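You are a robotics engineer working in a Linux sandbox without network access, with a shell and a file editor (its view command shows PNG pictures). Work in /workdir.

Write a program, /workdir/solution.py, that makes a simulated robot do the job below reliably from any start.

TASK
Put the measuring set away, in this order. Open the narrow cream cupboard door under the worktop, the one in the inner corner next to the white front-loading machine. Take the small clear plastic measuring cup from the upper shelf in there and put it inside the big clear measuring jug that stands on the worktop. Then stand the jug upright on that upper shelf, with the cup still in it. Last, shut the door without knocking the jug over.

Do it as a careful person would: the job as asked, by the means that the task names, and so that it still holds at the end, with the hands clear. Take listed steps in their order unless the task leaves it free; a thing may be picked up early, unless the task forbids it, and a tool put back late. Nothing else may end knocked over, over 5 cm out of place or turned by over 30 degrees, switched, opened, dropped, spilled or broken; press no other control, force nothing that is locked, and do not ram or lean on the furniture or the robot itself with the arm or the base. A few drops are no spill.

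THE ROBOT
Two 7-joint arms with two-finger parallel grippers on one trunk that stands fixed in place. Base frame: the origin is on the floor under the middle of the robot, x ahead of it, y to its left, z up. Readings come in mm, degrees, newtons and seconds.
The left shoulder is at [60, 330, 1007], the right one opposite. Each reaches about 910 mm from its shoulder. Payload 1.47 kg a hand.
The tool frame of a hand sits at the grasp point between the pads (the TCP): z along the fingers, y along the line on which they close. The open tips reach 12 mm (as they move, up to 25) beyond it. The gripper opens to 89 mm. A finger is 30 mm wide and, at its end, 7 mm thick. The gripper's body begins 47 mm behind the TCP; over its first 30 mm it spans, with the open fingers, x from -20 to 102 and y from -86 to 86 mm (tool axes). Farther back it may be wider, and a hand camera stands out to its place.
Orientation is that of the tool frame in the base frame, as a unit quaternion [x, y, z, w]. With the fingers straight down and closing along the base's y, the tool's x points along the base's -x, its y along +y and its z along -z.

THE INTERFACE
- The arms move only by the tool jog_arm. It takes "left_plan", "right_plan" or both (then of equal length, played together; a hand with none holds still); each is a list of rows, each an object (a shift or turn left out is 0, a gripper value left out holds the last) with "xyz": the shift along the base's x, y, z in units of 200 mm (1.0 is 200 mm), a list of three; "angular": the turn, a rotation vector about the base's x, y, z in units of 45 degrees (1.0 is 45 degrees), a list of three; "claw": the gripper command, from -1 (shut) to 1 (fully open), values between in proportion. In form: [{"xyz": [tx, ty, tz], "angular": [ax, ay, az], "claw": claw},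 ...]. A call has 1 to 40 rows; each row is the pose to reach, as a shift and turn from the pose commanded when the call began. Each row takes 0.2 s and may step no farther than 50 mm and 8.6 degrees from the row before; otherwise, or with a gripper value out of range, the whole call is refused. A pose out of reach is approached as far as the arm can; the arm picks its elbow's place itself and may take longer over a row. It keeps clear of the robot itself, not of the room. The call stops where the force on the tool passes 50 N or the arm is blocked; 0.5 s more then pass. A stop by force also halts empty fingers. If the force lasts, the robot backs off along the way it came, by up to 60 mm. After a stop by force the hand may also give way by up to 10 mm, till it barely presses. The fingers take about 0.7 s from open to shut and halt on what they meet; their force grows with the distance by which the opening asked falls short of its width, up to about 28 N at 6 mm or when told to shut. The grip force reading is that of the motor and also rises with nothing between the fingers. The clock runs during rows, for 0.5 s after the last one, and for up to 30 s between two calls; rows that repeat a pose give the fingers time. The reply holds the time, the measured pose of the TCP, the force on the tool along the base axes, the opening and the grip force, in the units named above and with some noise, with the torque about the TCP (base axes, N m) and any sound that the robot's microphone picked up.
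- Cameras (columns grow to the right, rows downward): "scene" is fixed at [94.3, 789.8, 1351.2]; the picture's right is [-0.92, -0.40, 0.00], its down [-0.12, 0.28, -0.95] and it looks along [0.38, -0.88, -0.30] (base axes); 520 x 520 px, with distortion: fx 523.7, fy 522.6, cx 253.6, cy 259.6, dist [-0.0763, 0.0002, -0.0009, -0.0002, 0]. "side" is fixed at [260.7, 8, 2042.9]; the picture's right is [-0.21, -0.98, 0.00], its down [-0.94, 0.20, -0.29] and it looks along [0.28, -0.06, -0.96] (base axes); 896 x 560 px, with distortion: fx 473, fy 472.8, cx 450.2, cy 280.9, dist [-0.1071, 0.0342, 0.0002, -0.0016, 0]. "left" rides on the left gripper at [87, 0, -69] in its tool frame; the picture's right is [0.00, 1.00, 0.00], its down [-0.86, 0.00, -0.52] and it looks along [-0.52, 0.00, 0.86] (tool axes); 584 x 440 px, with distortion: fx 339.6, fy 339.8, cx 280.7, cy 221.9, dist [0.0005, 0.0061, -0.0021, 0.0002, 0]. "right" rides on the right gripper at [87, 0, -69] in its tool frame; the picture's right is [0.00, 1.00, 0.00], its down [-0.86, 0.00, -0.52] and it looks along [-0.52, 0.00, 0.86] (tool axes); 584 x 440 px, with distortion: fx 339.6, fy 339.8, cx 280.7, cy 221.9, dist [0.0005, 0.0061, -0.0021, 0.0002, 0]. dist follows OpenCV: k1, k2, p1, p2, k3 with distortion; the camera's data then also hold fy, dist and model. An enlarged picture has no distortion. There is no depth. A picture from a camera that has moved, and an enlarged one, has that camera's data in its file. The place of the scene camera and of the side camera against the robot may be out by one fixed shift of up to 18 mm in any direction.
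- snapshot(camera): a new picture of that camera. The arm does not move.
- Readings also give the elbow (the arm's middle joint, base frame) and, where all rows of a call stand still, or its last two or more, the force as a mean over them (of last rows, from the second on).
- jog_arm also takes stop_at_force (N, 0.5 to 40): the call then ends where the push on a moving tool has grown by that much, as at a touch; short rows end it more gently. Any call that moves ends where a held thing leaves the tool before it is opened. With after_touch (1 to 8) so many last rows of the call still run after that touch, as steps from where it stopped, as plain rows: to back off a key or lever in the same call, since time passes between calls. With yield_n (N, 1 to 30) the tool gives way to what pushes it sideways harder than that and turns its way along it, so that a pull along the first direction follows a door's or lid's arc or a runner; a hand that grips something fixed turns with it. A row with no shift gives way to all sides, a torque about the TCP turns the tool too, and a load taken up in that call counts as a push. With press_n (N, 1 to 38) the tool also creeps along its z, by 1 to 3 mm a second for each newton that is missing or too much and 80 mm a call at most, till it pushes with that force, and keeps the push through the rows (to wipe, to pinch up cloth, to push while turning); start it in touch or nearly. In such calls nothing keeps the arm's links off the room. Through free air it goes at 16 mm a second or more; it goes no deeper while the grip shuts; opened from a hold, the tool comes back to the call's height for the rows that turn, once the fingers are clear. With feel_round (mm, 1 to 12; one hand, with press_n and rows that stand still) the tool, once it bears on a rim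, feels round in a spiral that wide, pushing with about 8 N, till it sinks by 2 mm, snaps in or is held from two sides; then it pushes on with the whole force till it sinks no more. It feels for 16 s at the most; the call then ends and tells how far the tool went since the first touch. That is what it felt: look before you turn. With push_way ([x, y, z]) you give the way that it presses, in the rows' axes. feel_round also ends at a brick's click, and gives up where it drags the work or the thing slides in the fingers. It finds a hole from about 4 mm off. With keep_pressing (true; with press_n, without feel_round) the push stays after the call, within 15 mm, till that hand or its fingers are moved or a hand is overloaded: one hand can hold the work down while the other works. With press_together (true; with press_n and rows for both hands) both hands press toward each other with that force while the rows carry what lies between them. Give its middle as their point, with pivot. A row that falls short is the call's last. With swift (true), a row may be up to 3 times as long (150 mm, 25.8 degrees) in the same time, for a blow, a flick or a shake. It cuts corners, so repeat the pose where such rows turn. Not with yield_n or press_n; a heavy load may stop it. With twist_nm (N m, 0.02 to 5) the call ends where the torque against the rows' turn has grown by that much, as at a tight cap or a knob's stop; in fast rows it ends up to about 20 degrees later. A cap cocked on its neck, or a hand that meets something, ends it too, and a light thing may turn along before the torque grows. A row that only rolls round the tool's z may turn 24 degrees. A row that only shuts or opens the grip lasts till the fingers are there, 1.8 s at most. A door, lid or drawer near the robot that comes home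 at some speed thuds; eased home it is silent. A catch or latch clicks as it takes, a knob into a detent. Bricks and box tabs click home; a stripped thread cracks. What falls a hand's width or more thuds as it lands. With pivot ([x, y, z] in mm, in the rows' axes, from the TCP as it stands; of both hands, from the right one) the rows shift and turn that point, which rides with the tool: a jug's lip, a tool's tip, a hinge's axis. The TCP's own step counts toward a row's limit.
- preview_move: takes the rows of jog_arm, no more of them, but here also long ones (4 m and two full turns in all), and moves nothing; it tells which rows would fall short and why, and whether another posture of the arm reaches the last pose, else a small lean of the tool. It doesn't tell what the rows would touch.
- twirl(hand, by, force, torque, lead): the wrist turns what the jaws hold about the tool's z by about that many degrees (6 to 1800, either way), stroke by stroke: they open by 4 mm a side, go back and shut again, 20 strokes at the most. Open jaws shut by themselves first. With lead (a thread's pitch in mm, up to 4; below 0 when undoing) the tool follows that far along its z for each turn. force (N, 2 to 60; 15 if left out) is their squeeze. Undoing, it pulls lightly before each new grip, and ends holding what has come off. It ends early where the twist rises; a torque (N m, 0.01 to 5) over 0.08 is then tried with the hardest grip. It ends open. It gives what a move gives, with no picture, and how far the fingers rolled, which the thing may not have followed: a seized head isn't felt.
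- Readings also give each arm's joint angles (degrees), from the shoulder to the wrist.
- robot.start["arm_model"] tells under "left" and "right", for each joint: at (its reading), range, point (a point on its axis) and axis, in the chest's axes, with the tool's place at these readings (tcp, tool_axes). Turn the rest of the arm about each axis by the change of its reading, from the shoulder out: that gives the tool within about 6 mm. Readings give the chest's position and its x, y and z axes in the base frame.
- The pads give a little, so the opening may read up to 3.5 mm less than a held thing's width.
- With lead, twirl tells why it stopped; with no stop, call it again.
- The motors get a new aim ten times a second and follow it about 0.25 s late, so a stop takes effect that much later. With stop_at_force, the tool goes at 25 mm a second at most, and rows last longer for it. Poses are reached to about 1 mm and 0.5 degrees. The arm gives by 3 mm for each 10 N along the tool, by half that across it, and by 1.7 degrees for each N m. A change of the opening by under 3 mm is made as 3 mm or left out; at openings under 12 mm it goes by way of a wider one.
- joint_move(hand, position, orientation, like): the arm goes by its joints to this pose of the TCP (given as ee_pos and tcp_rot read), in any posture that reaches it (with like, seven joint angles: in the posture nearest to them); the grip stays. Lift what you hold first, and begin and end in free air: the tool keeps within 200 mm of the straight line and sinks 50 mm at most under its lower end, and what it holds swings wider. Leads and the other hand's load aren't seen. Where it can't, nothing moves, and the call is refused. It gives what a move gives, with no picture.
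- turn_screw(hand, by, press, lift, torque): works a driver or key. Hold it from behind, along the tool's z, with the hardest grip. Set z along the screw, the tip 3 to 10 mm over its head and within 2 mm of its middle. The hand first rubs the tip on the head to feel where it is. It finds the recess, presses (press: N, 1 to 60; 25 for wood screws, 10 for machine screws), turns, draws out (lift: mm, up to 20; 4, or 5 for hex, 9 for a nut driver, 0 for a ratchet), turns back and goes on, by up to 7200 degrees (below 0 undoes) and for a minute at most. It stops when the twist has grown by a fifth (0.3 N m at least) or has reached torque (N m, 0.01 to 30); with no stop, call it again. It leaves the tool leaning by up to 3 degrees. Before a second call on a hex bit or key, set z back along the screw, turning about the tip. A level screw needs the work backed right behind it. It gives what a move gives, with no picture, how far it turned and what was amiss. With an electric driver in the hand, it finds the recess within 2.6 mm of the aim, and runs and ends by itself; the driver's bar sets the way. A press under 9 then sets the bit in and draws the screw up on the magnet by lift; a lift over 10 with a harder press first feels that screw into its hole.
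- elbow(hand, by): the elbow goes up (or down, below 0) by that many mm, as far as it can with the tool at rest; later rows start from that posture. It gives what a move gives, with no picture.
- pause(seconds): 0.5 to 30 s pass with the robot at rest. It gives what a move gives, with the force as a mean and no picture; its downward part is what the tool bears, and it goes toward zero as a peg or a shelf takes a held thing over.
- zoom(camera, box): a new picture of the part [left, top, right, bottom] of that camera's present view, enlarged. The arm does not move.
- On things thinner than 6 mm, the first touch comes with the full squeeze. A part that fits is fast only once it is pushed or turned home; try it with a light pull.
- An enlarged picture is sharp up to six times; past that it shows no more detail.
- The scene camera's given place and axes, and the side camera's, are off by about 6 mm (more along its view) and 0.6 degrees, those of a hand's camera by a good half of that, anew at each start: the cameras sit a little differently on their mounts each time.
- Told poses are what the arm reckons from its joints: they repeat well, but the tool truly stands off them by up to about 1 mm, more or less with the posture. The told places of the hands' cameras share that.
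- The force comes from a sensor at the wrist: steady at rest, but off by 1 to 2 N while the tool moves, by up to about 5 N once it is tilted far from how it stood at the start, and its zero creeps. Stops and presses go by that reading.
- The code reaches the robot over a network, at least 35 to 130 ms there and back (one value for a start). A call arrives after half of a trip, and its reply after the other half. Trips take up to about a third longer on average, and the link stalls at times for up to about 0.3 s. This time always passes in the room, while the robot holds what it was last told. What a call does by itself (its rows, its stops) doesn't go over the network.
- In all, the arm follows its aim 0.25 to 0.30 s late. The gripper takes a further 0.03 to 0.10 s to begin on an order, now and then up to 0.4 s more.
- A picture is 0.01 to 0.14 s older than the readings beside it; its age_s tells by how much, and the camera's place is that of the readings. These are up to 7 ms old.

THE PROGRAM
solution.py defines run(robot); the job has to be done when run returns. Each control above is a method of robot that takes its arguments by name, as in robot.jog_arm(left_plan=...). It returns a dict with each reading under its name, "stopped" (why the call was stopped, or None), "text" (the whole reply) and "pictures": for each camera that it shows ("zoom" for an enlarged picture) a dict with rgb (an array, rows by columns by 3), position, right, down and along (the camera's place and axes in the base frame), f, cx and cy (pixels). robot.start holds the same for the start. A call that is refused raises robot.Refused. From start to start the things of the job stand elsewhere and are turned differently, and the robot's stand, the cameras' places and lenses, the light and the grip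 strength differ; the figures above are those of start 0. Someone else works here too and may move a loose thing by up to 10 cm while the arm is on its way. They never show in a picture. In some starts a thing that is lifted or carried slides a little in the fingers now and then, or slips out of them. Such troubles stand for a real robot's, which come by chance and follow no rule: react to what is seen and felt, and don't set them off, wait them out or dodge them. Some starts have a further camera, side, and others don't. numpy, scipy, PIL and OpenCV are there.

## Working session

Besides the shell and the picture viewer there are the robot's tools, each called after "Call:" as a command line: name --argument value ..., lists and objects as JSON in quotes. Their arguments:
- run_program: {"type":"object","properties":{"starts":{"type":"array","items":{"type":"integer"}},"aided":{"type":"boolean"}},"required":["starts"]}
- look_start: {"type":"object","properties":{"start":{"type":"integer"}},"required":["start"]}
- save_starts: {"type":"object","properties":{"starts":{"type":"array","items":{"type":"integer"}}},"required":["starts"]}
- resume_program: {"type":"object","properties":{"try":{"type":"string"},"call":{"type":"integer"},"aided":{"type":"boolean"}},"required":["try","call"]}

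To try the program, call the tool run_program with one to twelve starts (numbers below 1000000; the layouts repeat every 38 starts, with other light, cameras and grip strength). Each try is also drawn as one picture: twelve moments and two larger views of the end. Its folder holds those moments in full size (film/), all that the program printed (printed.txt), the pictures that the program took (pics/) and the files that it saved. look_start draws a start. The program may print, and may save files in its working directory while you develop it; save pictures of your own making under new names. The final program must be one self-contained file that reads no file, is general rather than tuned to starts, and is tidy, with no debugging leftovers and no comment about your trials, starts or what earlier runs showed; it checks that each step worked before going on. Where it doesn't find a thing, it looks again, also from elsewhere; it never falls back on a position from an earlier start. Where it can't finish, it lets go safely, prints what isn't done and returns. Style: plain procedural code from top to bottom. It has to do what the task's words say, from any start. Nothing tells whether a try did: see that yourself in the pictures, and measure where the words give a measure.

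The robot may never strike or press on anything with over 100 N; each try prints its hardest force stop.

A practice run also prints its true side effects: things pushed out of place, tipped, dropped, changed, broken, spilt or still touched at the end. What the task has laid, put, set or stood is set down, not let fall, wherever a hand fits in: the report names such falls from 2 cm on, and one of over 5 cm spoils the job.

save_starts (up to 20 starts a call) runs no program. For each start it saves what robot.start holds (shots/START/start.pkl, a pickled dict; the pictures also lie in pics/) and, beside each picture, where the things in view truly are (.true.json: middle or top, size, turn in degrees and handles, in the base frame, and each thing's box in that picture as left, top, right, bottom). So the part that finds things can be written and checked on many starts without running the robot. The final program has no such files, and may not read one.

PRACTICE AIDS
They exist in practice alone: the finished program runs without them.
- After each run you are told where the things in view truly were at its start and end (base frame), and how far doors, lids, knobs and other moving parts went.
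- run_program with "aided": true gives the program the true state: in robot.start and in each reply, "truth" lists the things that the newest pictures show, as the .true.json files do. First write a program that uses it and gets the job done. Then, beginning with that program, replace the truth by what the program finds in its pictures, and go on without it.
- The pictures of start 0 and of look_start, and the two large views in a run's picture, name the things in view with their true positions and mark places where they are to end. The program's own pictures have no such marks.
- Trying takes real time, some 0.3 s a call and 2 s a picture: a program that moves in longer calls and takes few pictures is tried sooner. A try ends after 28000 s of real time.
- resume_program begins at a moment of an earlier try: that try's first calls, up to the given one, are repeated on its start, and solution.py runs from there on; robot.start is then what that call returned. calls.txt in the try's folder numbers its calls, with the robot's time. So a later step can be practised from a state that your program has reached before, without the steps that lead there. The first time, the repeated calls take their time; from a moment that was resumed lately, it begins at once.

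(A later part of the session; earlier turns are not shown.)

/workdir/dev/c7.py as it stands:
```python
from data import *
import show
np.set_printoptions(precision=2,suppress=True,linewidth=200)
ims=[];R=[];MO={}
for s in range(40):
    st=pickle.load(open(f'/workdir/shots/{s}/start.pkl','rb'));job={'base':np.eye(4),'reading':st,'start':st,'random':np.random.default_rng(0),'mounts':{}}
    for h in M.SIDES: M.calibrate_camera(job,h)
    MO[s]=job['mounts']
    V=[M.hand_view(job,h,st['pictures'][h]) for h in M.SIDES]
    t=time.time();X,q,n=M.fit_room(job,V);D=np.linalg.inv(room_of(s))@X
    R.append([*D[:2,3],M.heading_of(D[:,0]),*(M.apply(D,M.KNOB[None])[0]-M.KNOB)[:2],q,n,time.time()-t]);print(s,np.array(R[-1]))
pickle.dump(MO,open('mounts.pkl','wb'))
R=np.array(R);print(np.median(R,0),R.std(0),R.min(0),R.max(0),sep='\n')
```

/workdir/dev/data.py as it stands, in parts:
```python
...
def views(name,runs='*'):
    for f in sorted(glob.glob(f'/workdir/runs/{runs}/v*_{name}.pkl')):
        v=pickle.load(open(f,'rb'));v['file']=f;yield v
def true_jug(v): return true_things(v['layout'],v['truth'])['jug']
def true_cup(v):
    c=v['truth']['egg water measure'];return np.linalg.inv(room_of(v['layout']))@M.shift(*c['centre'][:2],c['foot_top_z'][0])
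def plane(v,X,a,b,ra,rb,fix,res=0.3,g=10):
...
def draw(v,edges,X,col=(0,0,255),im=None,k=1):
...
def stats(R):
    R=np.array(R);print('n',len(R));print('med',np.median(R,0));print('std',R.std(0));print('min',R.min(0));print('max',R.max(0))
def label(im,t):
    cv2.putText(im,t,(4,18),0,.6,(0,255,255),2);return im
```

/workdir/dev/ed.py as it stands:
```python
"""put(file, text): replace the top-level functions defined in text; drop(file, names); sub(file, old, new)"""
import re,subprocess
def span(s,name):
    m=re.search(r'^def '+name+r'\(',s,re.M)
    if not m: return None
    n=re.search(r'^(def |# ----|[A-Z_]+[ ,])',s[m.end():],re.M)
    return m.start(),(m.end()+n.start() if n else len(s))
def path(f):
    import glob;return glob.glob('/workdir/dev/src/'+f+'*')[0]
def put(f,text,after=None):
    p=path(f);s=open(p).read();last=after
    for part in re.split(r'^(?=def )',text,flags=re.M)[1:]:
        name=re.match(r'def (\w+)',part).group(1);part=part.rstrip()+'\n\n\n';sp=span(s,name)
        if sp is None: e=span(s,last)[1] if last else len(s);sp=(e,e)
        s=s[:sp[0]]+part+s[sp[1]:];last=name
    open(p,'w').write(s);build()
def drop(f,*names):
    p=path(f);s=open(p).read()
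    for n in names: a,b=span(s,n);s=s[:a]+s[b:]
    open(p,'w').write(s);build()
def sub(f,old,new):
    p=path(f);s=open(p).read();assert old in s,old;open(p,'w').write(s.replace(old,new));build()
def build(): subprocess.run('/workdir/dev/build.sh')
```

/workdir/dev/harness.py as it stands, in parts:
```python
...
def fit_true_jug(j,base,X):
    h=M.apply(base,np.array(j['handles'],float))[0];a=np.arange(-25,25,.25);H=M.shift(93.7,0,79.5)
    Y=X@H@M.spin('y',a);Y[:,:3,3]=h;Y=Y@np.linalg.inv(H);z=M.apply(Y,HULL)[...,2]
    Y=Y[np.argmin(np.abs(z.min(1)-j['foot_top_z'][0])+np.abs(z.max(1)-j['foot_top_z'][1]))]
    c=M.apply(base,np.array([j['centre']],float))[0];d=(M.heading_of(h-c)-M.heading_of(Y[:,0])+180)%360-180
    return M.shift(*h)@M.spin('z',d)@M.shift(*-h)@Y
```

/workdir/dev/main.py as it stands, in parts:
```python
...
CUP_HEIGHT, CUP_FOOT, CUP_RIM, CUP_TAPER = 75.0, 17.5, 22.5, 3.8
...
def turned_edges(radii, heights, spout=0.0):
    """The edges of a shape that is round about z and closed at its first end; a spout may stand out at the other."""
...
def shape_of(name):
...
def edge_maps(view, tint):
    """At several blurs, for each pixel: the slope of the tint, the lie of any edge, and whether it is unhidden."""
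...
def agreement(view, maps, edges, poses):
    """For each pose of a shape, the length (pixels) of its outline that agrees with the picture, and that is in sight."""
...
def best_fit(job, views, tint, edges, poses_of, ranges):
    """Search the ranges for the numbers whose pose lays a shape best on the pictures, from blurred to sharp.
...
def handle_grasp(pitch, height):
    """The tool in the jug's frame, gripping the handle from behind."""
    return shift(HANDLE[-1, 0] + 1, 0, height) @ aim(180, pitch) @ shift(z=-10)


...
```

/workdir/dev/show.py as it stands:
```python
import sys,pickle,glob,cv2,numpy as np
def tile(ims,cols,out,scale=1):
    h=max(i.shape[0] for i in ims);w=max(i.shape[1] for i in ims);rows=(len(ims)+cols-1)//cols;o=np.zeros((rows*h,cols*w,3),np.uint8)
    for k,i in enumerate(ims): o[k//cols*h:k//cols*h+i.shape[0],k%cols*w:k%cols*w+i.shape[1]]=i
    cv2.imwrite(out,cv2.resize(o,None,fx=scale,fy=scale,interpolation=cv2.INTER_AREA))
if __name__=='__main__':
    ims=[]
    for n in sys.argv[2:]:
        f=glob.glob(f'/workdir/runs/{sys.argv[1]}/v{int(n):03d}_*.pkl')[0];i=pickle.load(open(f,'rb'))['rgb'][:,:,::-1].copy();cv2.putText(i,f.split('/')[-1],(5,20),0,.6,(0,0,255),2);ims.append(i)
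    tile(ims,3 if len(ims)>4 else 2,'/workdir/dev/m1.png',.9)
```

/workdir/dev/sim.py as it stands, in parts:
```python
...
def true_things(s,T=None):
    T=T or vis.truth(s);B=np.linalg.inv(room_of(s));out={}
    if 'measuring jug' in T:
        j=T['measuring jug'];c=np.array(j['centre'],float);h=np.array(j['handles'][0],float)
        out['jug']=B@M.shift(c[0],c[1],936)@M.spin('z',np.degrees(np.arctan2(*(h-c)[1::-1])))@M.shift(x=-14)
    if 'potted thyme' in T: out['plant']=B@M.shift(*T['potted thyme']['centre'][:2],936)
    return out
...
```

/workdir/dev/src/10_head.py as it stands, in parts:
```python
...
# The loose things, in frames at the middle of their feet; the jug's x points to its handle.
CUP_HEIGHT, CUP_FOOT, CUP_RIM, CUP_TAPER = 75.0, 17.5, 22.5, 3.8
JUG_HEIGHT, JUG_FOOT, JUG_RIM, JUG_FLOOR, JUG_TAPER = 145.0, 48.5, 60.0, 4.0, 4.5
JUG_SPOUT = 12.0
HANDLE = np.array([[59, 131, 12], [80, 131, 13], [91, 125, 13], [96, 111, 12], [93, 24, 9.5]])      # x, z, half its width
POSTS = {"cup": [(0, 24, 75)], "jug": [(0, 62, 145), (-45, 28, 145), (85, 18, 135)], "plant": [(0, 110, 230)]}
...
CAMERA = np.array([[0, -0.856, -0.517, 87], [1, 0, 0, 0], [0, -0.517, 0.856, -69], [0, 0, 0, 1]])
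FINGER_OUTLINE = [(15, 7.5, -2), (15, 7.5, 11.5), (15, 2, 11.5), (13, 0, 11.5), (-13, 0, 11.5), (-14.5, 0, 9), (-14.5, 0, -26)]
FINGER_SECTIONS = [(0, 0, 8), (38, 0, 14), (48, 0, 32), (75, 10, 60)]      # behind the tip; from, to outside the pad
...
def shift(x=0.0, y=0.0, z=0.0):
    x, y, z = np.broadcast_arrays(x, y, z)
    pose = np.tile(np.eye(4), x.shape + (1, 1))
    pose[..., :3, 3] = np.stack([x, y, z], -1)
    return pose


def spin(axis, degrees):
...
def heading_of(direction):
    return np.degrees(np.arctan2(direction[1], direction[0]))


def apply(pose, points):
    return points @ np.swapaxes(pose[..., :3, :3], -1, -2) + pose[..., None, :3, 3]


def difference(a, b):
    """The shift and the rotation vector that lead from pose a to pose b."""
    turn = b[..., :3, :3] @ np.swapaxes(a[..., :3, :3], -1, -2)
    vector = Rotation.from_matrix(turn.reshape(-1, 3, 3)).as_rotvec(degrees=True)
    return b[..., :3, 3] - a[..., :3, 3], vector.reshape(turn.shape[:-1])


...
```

View /workdir/dev/m1.png

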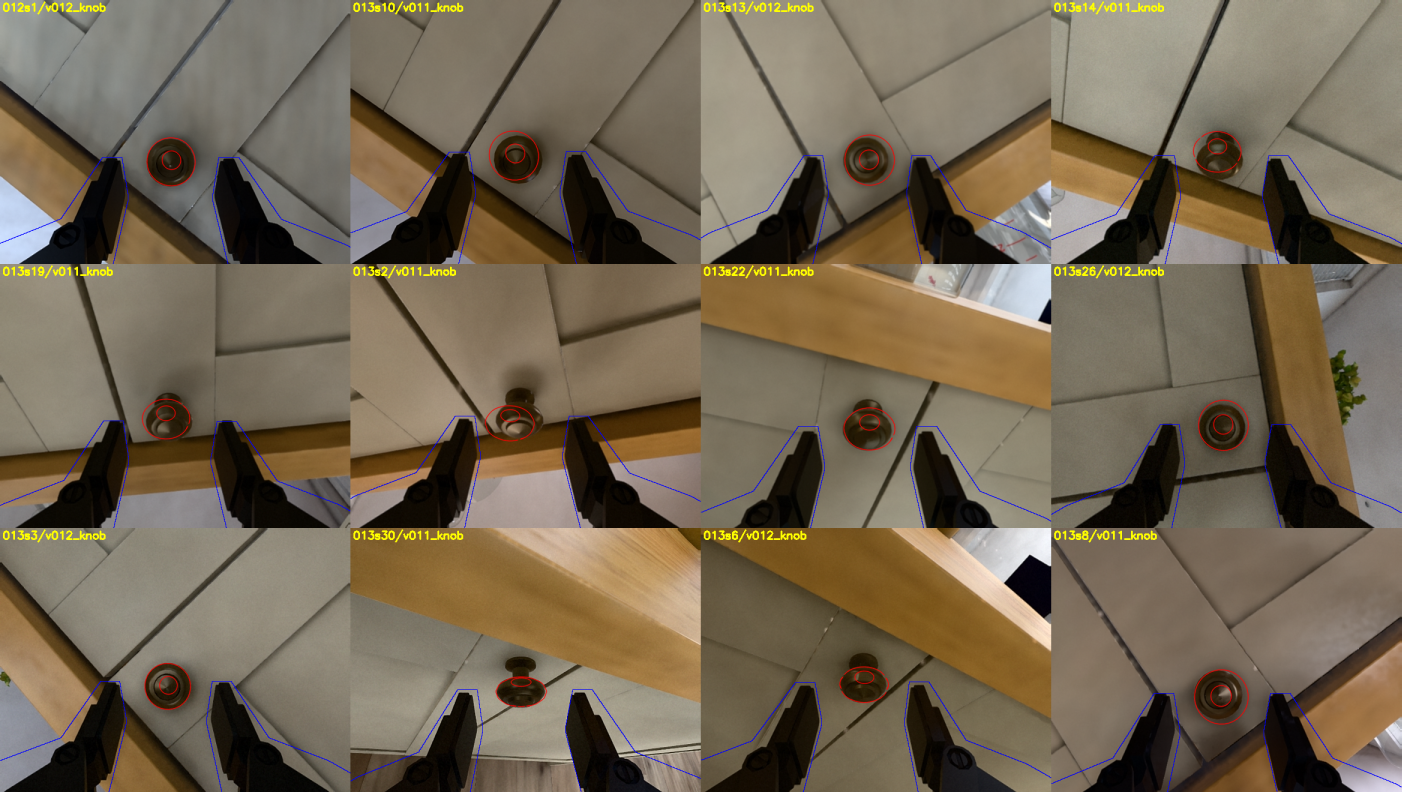

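```bash
cd /workdir/dev; cat > c10.py <<'E'
from data import *
from scipy import optimize
V=list(map(cal,views('knob')));MP=[M.edge_maps(v,M.DARKER) for v in V]
def E(r,t):
    l=np.radians(np.linspace(-89,89,9));return M.apply(M.spin('y',90),M.turned_edges(r*np.cos(l),t*np.sin(l)))
def f(p,l):
    e=E(*p[3:]);return -np.mean([np.divide(*M.agreement(v,m[l],e,M.shift(*p[:3])[None])) for v,m in zip(V,MP)])
p=np.r_[M.KNOB,16,7]
for l in (0,1,2):
    r=optimize.minimize(f,p,args=(l,),method='Nelder-Mead',options=dict(initial_simplex=np.vstack([p,p+np.eye(5)*1.5]),maxfev=250));p=r.x;print(p,r.fun)
e=E(*p[3:]);R=[]
for v in V:
    X,q,n=M.best_fit(J,[v],M.DARKER,e,lambda y,z:M.shift(0,y,z)@M.shift(*p[:3]),[(-25,25),(-6,6)]);R.append([*(X[:3,3]-p[:3]),q,n])
stats(R)
E
OMP_NUM_THREADS=1 python3 c10.py
cat > c11.py <<'E'
from data import *
import show,sys
E=M.shape_of('jug');R=[];ims=[]
for v in map(cal,views(sys.argv[1])):
    if 'measuring jug' not in v['truth']: continue
    T=true_jug(v);z=v['truth']['measuring jug']['foot_top_z'][0];T[2,3]=z
    rg=[(20,640),(-900,300)] if sys.argv[1]=='survey' else [(T[0,3]-100,T[0,3]+140),(T[1,3]-130,T[1,3]+110)]
    t=time.time();X,q,n=M.best_fit(J,[v],M.GREYER,E,lambda x,y,a:M.shift(x,y,z)@M.spin('z',a),rg+[(-200,200)]);D=np.linalg.inv(T)@X
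    R.append([*D[:2,3],M.heading_of(D[:,0]),q,n,time.time()-t]);print(v['tag'],np.array(R[-1]));ims.append(label(draw(v,E,X),v['tag']))
stats(R);R=np.array(R);o=np.argsort(-np.abs(R[:,:3]).sum(1));show.tile([ims[i] for i in o[:9]],3,'m1.png',1)
E
OMP_NUM_THREADS=1 python3 c11.py jugnear
```

```text
[ -21.69 -330.92  850.71   17.56    6.86] -0.4520109262893577
[ -21.84 -330.08  849.97   17.83    6.94] -0.51556239071292
[ -21.69 -330.1   849.65   17.65    6.8 ] -0.5494361458695463
n 37
med [  0.    -0.45   0.77   0.69 264.1 ]
std [ 0.    2.91  2.57  0.18 22.27]
min [  0.   -10.31  -6.     0.37 206.61]
max [  0.     4.24   6.     0.99 295.99]
016s11/v034_jugnear [  0.59  -1.37   0.85   0.99 659.64   0.37]
016s11/v148_jugnear [ -1.55   1.44   0.86   1.28 485.48   0.31]
016s4/v104_jugnear [ -1.62   1.12   0.76   0.92 452.69   0.29]
020s1/v058_jugnear [ -1.82   1.56  -2.69   0.95 995.15   0.34]
020s1/v069_jugnear [   4.67  -63.   -104.18    0.59  721.04    0.3 ]
020s15/v022_jugnear [  0.3    0.1   -0.92   1.03 934.7    0.32]
020s15/v037_jugnear [  0.04  -0.69  -0.56   0.93 991.5    0.34]
020s15/v048_jugnear [  0.1   -0.86  -0.84   1.11 648.72   0.33]
020s15/v101_jugnear [  0.6   -0.25  -1.06   1.11 688.47   0.33]
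020s15/v143_jugnear [  0.23  -1.5   -0.63   0.87 901.42   0.35]
020s15/v155_jugnear [ 12.48 -39.21 -58.56   0.78 693.51   0.32]
020s4/v065_jugnear [  -1.36    0.22    1.7     0.52 1087.65    0.43]
020s4/v079_jugnear [  8.1  -60.2  -75.47   0.62 679.96   0.36]
022s22/v061_jugnear [ -3.71   2.02  -1.36   1.32 519.96   0.33]
022s22/v075_jugnear [ -2.6    1.47  -2.08   0.83 826.8    0.38]
022s22/v091_jugnear [ -2.76   1.47   1.49   0.76 856.62   0.34]
022s22/v109_jugnear [ -4.21   0.94  -0.65   0.85 775.54   0.34]
022s22/v124_jugnear [ -3.35   1.23   1.88   1.27 460.83   0.31]
022s22/v143_jugnear [  -1.37    2.35    1.07    0.77 1063.9     0.36]
022s4/v067_jugnear [ -1.2    0.93   1.87   0.69 716.5    0.36]
022s4/v080_jugnear [ -1.27   0.68   1.42   0.88 463.74   0.34]
025s11/v025_jugnear [ -0.94  -1.79   1.31   1.13 762.72   0.32]
025s11/v039_jugnear [ -0.7   -0.52   1.25   1.03 905.31   0.3 ]
025s11/v044_jugnear [ -8.24   1.76  -0.72   0.68 658.26   0.4 ]
025s11/v076_jugnear [  -8.96    0.78   -0.08    0.64 1251.02    0.35]
025s11/v133_jugnear [  -2.78    0.19    0.05    0.74 1019.04    0.34]
025s11/v150_jugnear [  -3.54    2.32    1.41    0.69 1120.05    0.34]
025s11/v171_jugnear [ -1.24   3.46   0.98   0.73 937.2    0.34]
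025s15/v023_jugnear [ -3.51  -0.34  -1.12   0.7  563.18   0.36]
025s15/v048_jugnear [  -2.54    0.71    0.03    0.7  1283.96    0.35]
025s15/v055_jugnear [ -2.64   0.39  -1.6    0.88 561.27   0.34]
025s15/v084_jugnear [  -5.31    1.66   -1.28    0.82 1155.61    0.36]
025s15/v125_jugnear [ -0.31   3.16  90.91   0.6  824.91   0.35]
025s15/v144_jugnear [   0.22    1.32    0.81    0.69 1057.87    0.36]
025s15/v180_jugnear [   1.4     2.12    0.15    0.66 1100.39    0.38]
025s15/v184_jugnear [   0.49    2.14    0.7     0.68 1076.33    0.36]
025s15/v201_jugnear [  5.51   1.67 145.36   0.77 743.44   0.37]
025s4/v080_jugnear [  -0.97    0.58    1.71    0.58 1033.07    0.34]
025s4/v094_jugnear [  -4.18   -0.36   -2.13    0.72 1014.      0.35]
025s4/v122_jugnear [ -4.8    1.68  -1.66   0.74 939.76   0.36]
025s5/v021_jugnear [ -0.88  -2.55   1.33   0.95 780.26   0.31]
025s5/v033_jugnear [ -0.78  -1.01   0.93   1.12 792.4    0.3 ]
025s5/v041_jugnear [ -6.85   3.21   0.66   0.76 579.99   0.34]
025s5/v081_jugnear [  -8.11    2.5    -1.33    0.72 1195.21    0.35]
025s5/v125_jugnear [ -2.99   1.06  -1.46   0.71 995.29   0.33]
025s5/v139_jugnear [  -5.92    2.44   -0.61    0.71 1087.79    0.36]
025s5/v156_jugnear [ -5.6    4.03  -0.36   0.86 878.99   0.34]
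n 47
med [ -1.37   0.94   0.03   0.77 856.62   0.34]
std [  3.83  13.8   32.43   0.19 222.72   0.03]
min [  -8.96  -63.   -104.18    0.52  452.69    0.29]
max [  12.48    4.03  145.36    1.32 1283.96    0.43]
```

View /workdir/dev/m1.png

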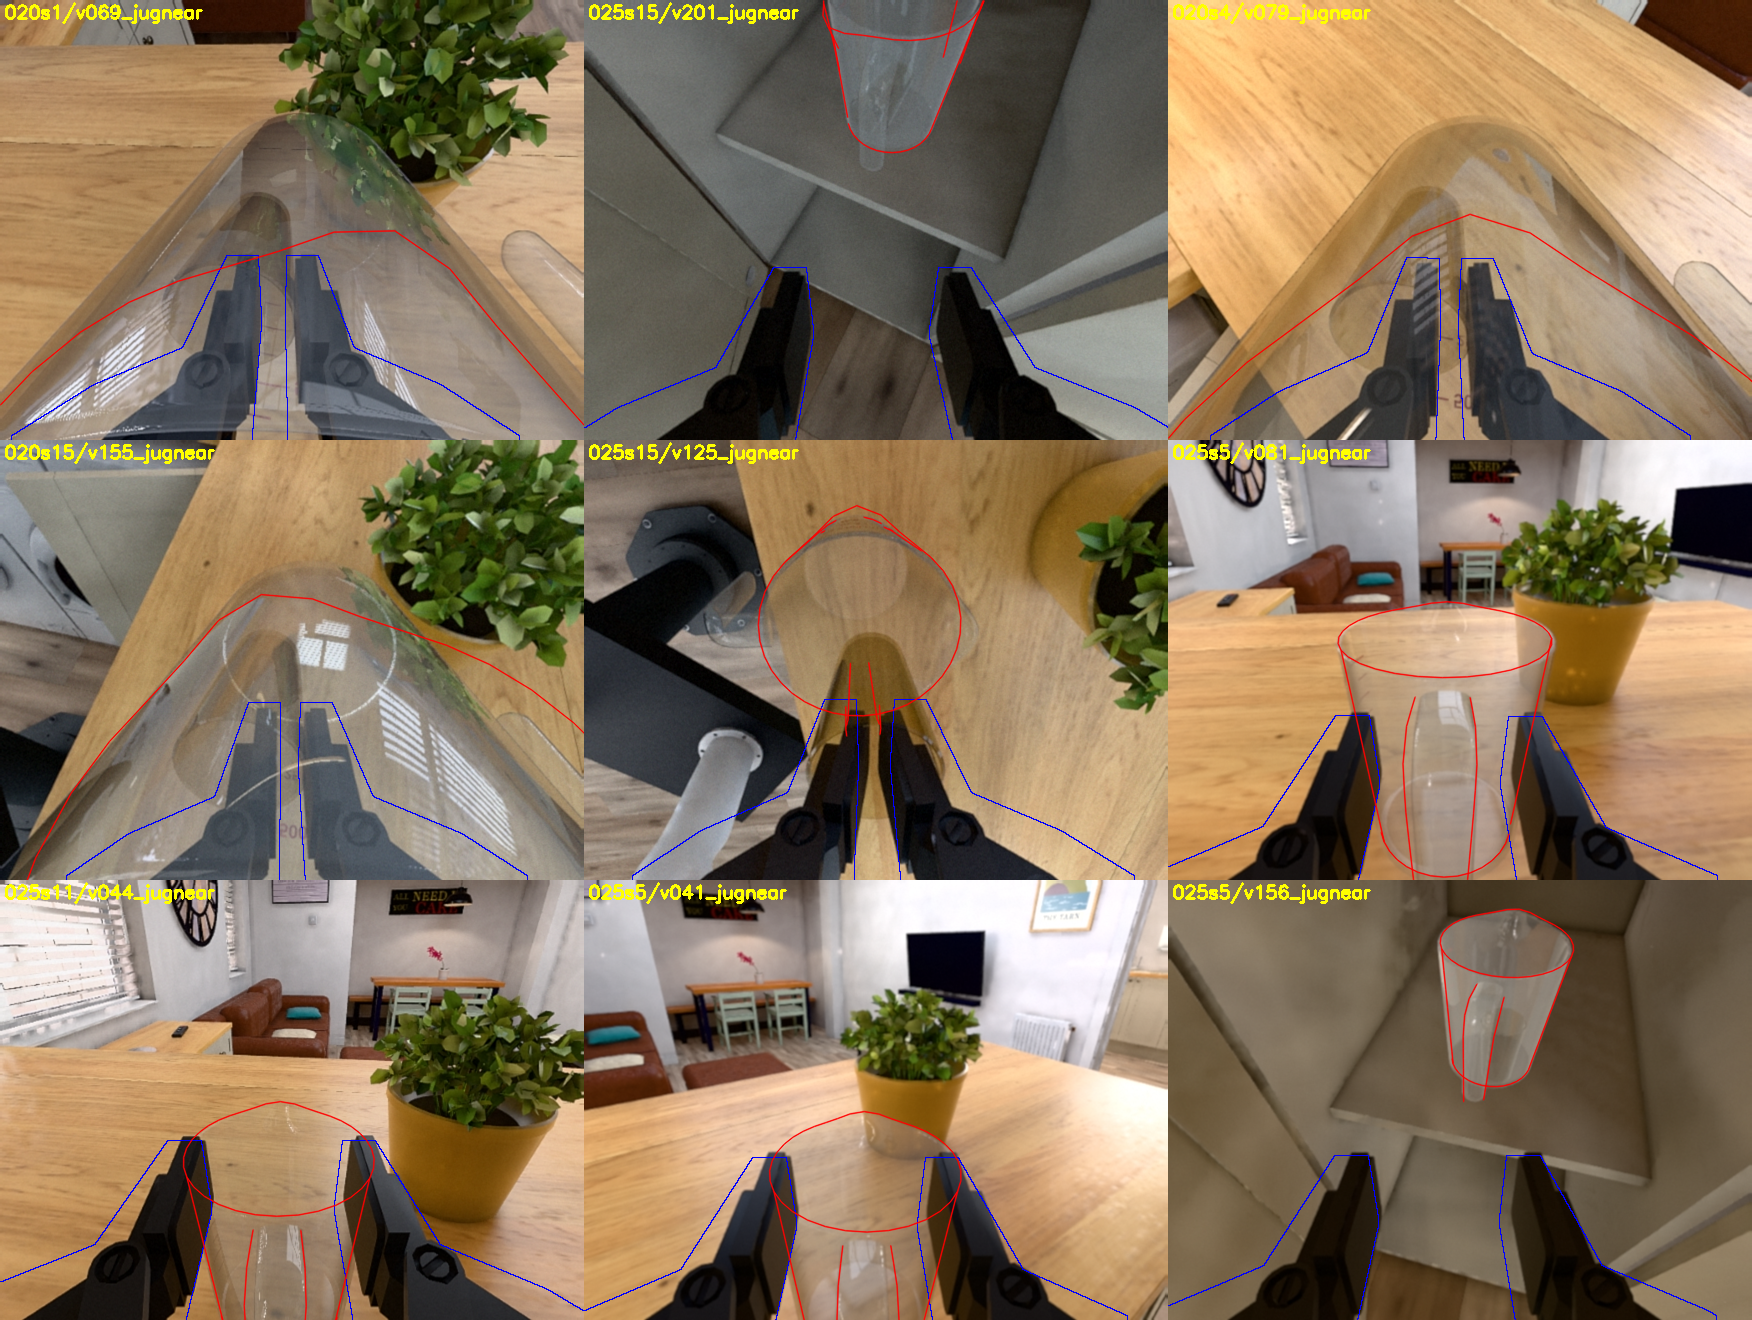

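```bash
cd /workdir/dev; cat > c12.py <<'E'
from data import *
from scipy import optimize
import sys
def tune(V,T,tint,make,p,levels=(1,2),fev=500,step=1.5):
    MP=[M.edge_maps(v,tint) for v in V]
    def f(p,l):
        e=make(p);return -np.mean([np.divide(*M.agreement(v,m[l],e,X[None])) for v,m,X in zip(V,MP,T)])
    print('start',f(p,levels[-1]))
    for l in levels:
        r=optimize.minimize(f,p,args=(l,),method='Nelder-Mead',options=dict(initial_simplex=np.vstack([p,p+np.eye(len(p))*step]),maxfev=fev,adaptive=True));p=r.x;print(p,r.fun)
if sys.argv[1]=='jug':
    V=[v for v in map(cal,[*views('jugnear'),*views('jugfar')]) if 'measuring jug' in v['truth'] and v['tool'][2,3]>0 and not(v['gap']<20 and v['tool'][2,3]<1100)];T=[]
    for v in V: X=true_jug(v);X[2,3]=v['truth']['measuring jug']['foot_top_z'][0];T.append(X)
    def make(p):
        M.JUG_FOOT,M.JUG_RIM,M.JUG_HEIGHT,M.JUG_SPOUT=p[:4]
        M.HANDLE=np.array([[58,p[5],p[6]],[80,p[5],p[6]],[p[7],p[5]-6,p[6]],[p[8],111,p[9]],[p[10],p[11],p[12]]])
        e=M.shape_of('jug');e[:,:2,0]+=p[4];e[:,:2,1]+=p[13];return e
    tune(V,T,M.GREYER,make,np.array([48.5,59,144,12,0,131,12,91,96,12,93,24,9.5,0]),fev=900)
else:
    V=[v for v in map(cal,[*views('cupnear'),*views('cupfar')]) if 'egg water measure' in v['truth']];T=[true_cup(v) for v in V]
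    def make(p):
        M.CUP_FOOT,M.CUP_RIM,M.CUP_HEIGHT=p;return M.shape_of('cup')
    tune(V,T,M.UNTINTED,make,np.array([15,22,75.]),fev=100)
E
(OMP_NUM_THREADS=1 python3 c12.py jug > /tmp/a.txt 2>&1 &  OMP_NUM_THREADS=1 python3 c12.py cup; wait; cat /tmp/a.txt)
```

```text
start -0.23642945526065307
[14.01 21.3  75.91] -0.22305750933994695
[14.3  21.51 75.82] -0.2433353415972774
start -0.3583528944712211
[ 46.03  59.16 146.76  11.92  -1.27 133.94  10.11  90.78  94.55   9.73  92.9   27.9    9.27   0.39] -0.3923547073880774
[ 46.43  59.32 146.5   12.48  -1.22 133.84   9.77  90.95  94.88   9.89  92.63  28.78   8.98   0.36] -0.45606156331964065
```

```bash
cd /workdir/dev; python3 - <<'E'
from ed import *
sub('10','FINGER_OUTLINE = [(15, 7.5, -2), (15, 7.5, 11.5), (15, 2, 11.5), (13, 0, 11.5), (-13, 0, 11.5), (-14.5, 0, 9), (-14.5, 0, -26)]','FINGER_OUTLINE = [(15, 7.5, -3), (15, 7.5, 10.5), (15, 2, 10.5), (13, 0, 10.5), (-13, 0, 10.5), (-14.5, 0, 8), (-14.5, 0, -27)]')
sub('10','75.0, 17.5, 22.5, 3.8','75.0, 14.5, 21.7')
sub('10','CUP_RIM, CUP_TAPER','CUP_RIM')
sub('10','145.0, 48.5, 60.0, 4.0, 4.5','145.5, 46.5, 59.3, 4.0, 4.5')
sub('10','[[59, 131, 12], [80, 131, 13], [91, 125, 13], [96, 111, 12], [93, 24, 9.5]]','[[58, 133, 10], [80, 133, 10], [91, 127, 10], [95, 111, 10], [93, 27, 9]]')
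sub('60','HANDLE[-1, 0] + 1,','HANDLE[-1, 0] + 2,')
E
sed -i 's/M.shift(x=-14)/M.shift(x=-15.2)/' sim.py; sed -i 's/H=M.shift(93.7,0,79.5)/H=M.shift(94.9,0,79.5)/' harness.py
OMP_NUM_THREADS=1 python3 c7.py | tail -4
cat > c13.py <<'E'
from data import *
import show,sys,harness
E=M.shape_of('jug');C=M.shape_of('cup');R=[];ims=[]
for v in map(cal,[*views('inhand'),*views('heldjug')]):
    if v['gap']<15 or 'measuring jug' not in v['truth']: continue
    X0=v['tool']@np.linalg.inv(v['held'][1]);T=harness.fit_true_jug(v['truth']['measuring jug'],np.linalg.inv(v['room']),X0)
    pads=v['tool']@M.shift(z=10)
    X,q,n=M.best_fit(J,[v],M.GREYER,E,lambda x,z,a,b:pads@M.shift(x,0,z)@M.spin('y',a)@M.spin('x',b)@np.linalg.inv(pads)@X0,[(-30,30),(-15,15),(-45,45),(-3,3)]);D=np.linalg.inv(T)@X
    R.append([*D[:3,3],*M.difference(np.eye(4),D)[1],q,n]);print(v['tag'],np.array(R[-1]),M.difference(np.eye(4),np.linalg.inv(X0)@X));im=draw(v,E,X)
    if 'egg water measure' in v['truth'] and 'inhand' in v['tag']: draw(v,C,true_cup(v),(0,255,0),im)
    ims.append(label(im,v['tag']))
stats(R);show.tile(ims,5,'m1.png',.66)
E
OMP_NUM_THREADS=1 python3 c13.py
```

```text
[   0.81    0.59   -0.06    0.48    0.69    1.48 1302.71    0.7 ]
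[ 2.01  2.39  0.19  1.46  2.4   0.11 64.94  0.07]
[  -2.71   -3.98   -0.58   -2.55   -4.02    1.15 1122.08    0.63]
[   5.83   10.67    0.46    2.96   10.72    1.63 1402.07    0.97]
025s11/v057_inhand [  17.6   -0.8   16.2    0.1   -4.    -0.3    0.7 1071.6] (array([15.6, -3.9, 18.6]), array([ 0.2, -2.3,  2.5]))
025s11/v059_inhand [  16.9   -1.4   16.8   -0.1   -3.8    0.6    0.8 1104.1] (array([14.9, -0.2, 18.6]), array([-0.1, -2.3, -0.4]))
025s11/v061_inhand [  16.9   -1.6   16.2   -0.2   -3.8    1.     0.8 1088.4] (array([14.2, -1. , 18.3]), array([-0.1, -2.3,  0.3]))
025s11/v063_inhand [  15.5   -0.6   17.1   -0.    -3.2   -0.3    0.9 1024.9] (array([13.6, -0.1, 19.7]), array([-0. , -1.4, -0.1]))
025s15/v034_inhand [  10.2    1.7   -4.1    0.4   -3.7   -0.7    0.6 1721.1] (array([-1.1, -1.6, 10.9]), array([0.2, 6.1, 1. ]))
025s15/v036_inhand [  18.8   -0.9   18.6   -0.1   -4.7   -0.     0.9 1148.6] (array([16.1, -0.3, 21. ]), array([-0.1, -3.2, -0.2]))
025s15/v065_inhand [   9.5    0.1   -3.5    0.3   -0.3    0.3    0.6 1627.2] (array([11.5, -1.7, -4.9]), array([ 0.1, -1.3,  1.1]))
025s15/v067_inhand [   6.1   -0.1   -2.8   -0.1    0.1    0.1    0.6 1587.7] (array([ 5.1,  0.3, -3. ]), array([-0. , -0.2, -0.3]))
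025s15/v069_inhand [  13.2   -0.3   -5.5   -0.1   -3.1    0.4    0.7 1573.9] (array([11.7,  0. , -5.8]), array([-0. , -3.1, -0.1]))
025s15/v071_inhand [  14.3   -0.5   -5.8   -0.    -3.8   -0.3    0.6 1591.8] (array([12.5,  0.4, -5.7]), array([-0. , -3.6, -0.3]))
025s5/v060_inhand [  -2.     1.     3.3   -0.2    2.6   -1.4    0.8 1620.6] (array([ 0.1,  1.6, -2. ]), array([-0.1,  0.3, -1. ]))
025s5/v062_inhand [   1.9    0.4    3.    -0.     2.2   -0.3    0.9 1644.5] (array([-0. ,  0.3,  3.4]), array([-0. ,  3. , -0.2]))
025s5/v064_inhand [  14.2    0.    -3.8   -0.1   -4.    -0.2    0.7 1670.5] (array([ 9.7,  0.4, -0.7]), array([-0.1, -2. , -0.3]))
025s5/v066_inhand [   8.5   -0.4   -0.7    0.1   -0.6    0.4    0.8 1661. ] (array([10.3, -0.1, -2.8]), array([-0. , -2.4,  0.1]))
025s11/v071_heldjug [   6.6    2.9    9.9   -0.2   -1.4   -1.3    0.6 1500.6] (array([ 22.9,   2.8, -10.5]), array([ -0.1, -16.4,  -2. ]))
025s11/v166_heldjug [   5.8    3.     0.7    0.7   -2.2   -1.1    0.8 1345. ] (array([6.5, 2.7, 0.4]), array([ 0.7, -2.7, -1. ]))
025s15/v043_heldjug [   1.     2.3   -2.2    0.3   -3.8   -1.5    0.7 1157.4] (array([-1.8,  4.7,  0.1]), array([ 0.2, -2.5, -2.6]))
025s15/v079_heldjug [  -4.3    0.5    0.3   -0.    -0.2   -0.4    0.6 1565.1] (array([-8.6,  0.6,  6.2]), array([-0.1,  3.1, -0.4]))
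025s15/v156_heldjug [  25.3    3.6  -16.2    1.6  -12.2   -0.7    0.6 1340.1] (array([ 65.8,   4. , -36.9]), array([  1.5, -37.2,  -1.1]))
025s15/v175_heldjug [ -10.3    3.4    2.1    0.9    3.5   -1.2    0.6 1274.9] (array([ 13.4,   3.7, -26.1]), array([  1.1, -14. ,  -1.2]))
025s15/v196_heldjug [   1.1    6.9    1.9    1.7    0.5   -2.9    0.6 1274.8] (array([ 3.8,  6.7, -2.2]), array([ 1.7, -2.2, -2.4]))
025s4/v117_heldjug [   5.4    3.8   32.1    0.6    1.1   -1.4    0.8 1115.8] (array([11.7,  3.5, 19.8]), array([ 0.7, -7.2, -1.6]))
025s5/v076_heldjug [  -4.7    1.8    1.8   -0.1    0.2   -0.8    0.6 1618.3] (array([-8.6,  1. ,  5.5]), array([-0.1,  1.9, -0.7]))
025s5/v151_heldjug [  11.8    4.6   21.7    0.5   -2.7   -2.3    0.9 1128.7] (array([10.4,  3. , 21.6]), array([ 0.5, -3.2, -1.4]))
n 24
med [   9.     0.4    1.9   -0.    -2.4   -0.4    0.7 1422.8]
std [  8.5   2.1  11.    0.5   3.2   0.9   0.1 236.2]
min [ -10.3   -1.6  -16.2   -0.2  -12.2   -2.9    0.6 1024.9]
max [  25.3    6.9   32.1    1.7    3.5    1.     0.9 1721.1]
```

View /workdir/dev/m1.png

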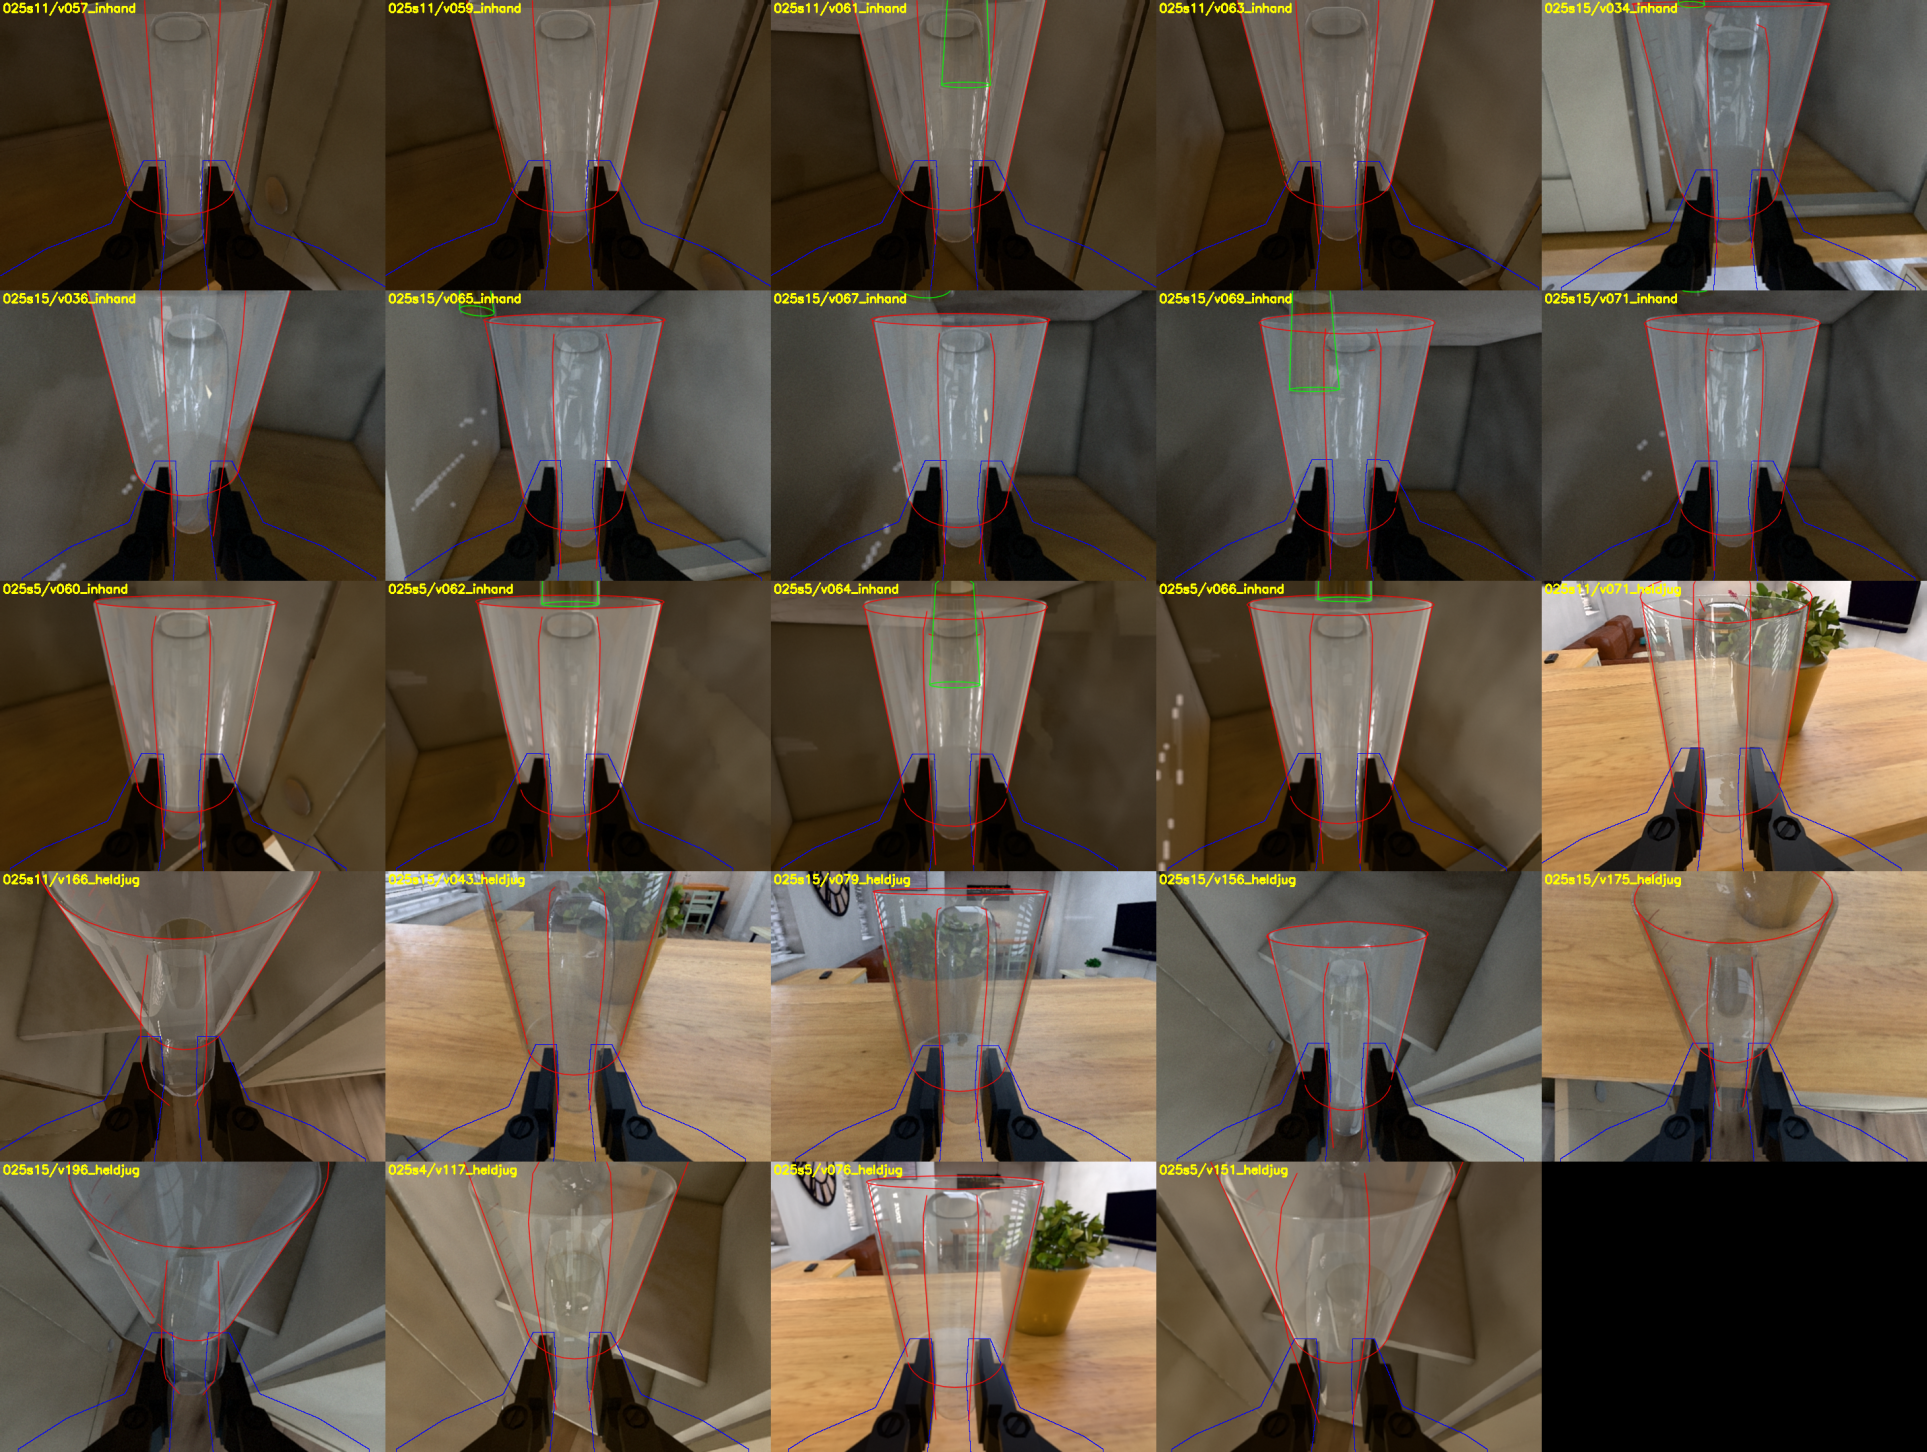

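```bash
cd /workdir/dev; cat > c14.py <<'E'
from data import *
import show,harness
E=M.shape_of('jug');ims=[]
V=list(map(cal,views('jugfar')));sc=[]
for v in V:
    e=(np.linalg.inv(true_jug(v))@v['pose'])[:3,3];sc.append(abs(e[0])/np.linalg.norm(e))
for i in np.argsort(sc)[:2]:
    v=V[i];T=true_jug(v);X=M.best_fit(J,[v],M.GREYER,E,lambda x,y,a:T@M.shift(x,y)@M.spin('z',a),[(-9,9),(-9,9),(-3,3)])[0]
    ims.append(plane(v,X,0,2,(-85,110),(-10,165),0,.28))
for v in map(cal,views('inhand','025_start5')):
    X0=v['tool']@np.linalg.inv(v['held'][1]);T=harness.fit_true_jug(v['truth']['measuring jug'],np.linalg.inv(v['room']),X0);print((np.linalg.inv(T)@v['pose'])[:3,3])
    ims.append(np.hstack([plane(v,T,1,2,(-30,30),(-10,165),x,.28) for x in (57,94)]));ims.append(draw(v,E,T,k=1.42)[:,65:-70]);break
for v in list(map(cal,views('heldjug','025_start5'))):
    X0=v['tool']@np.linalg.inv(v['held'][1]);T=harness.fit_true_jug(v['truth']['measuring jug'],np.linalg.inv(v['room']),X0);ims.append(draw(v,E,T,k=1.42)[:,65:-70])
show.tile(ims,3,'m1.png',.95)
E
OMP_NUM_THREADS=1 python3 c14.py
```

```text
[179.7   0.4 130.5]
```

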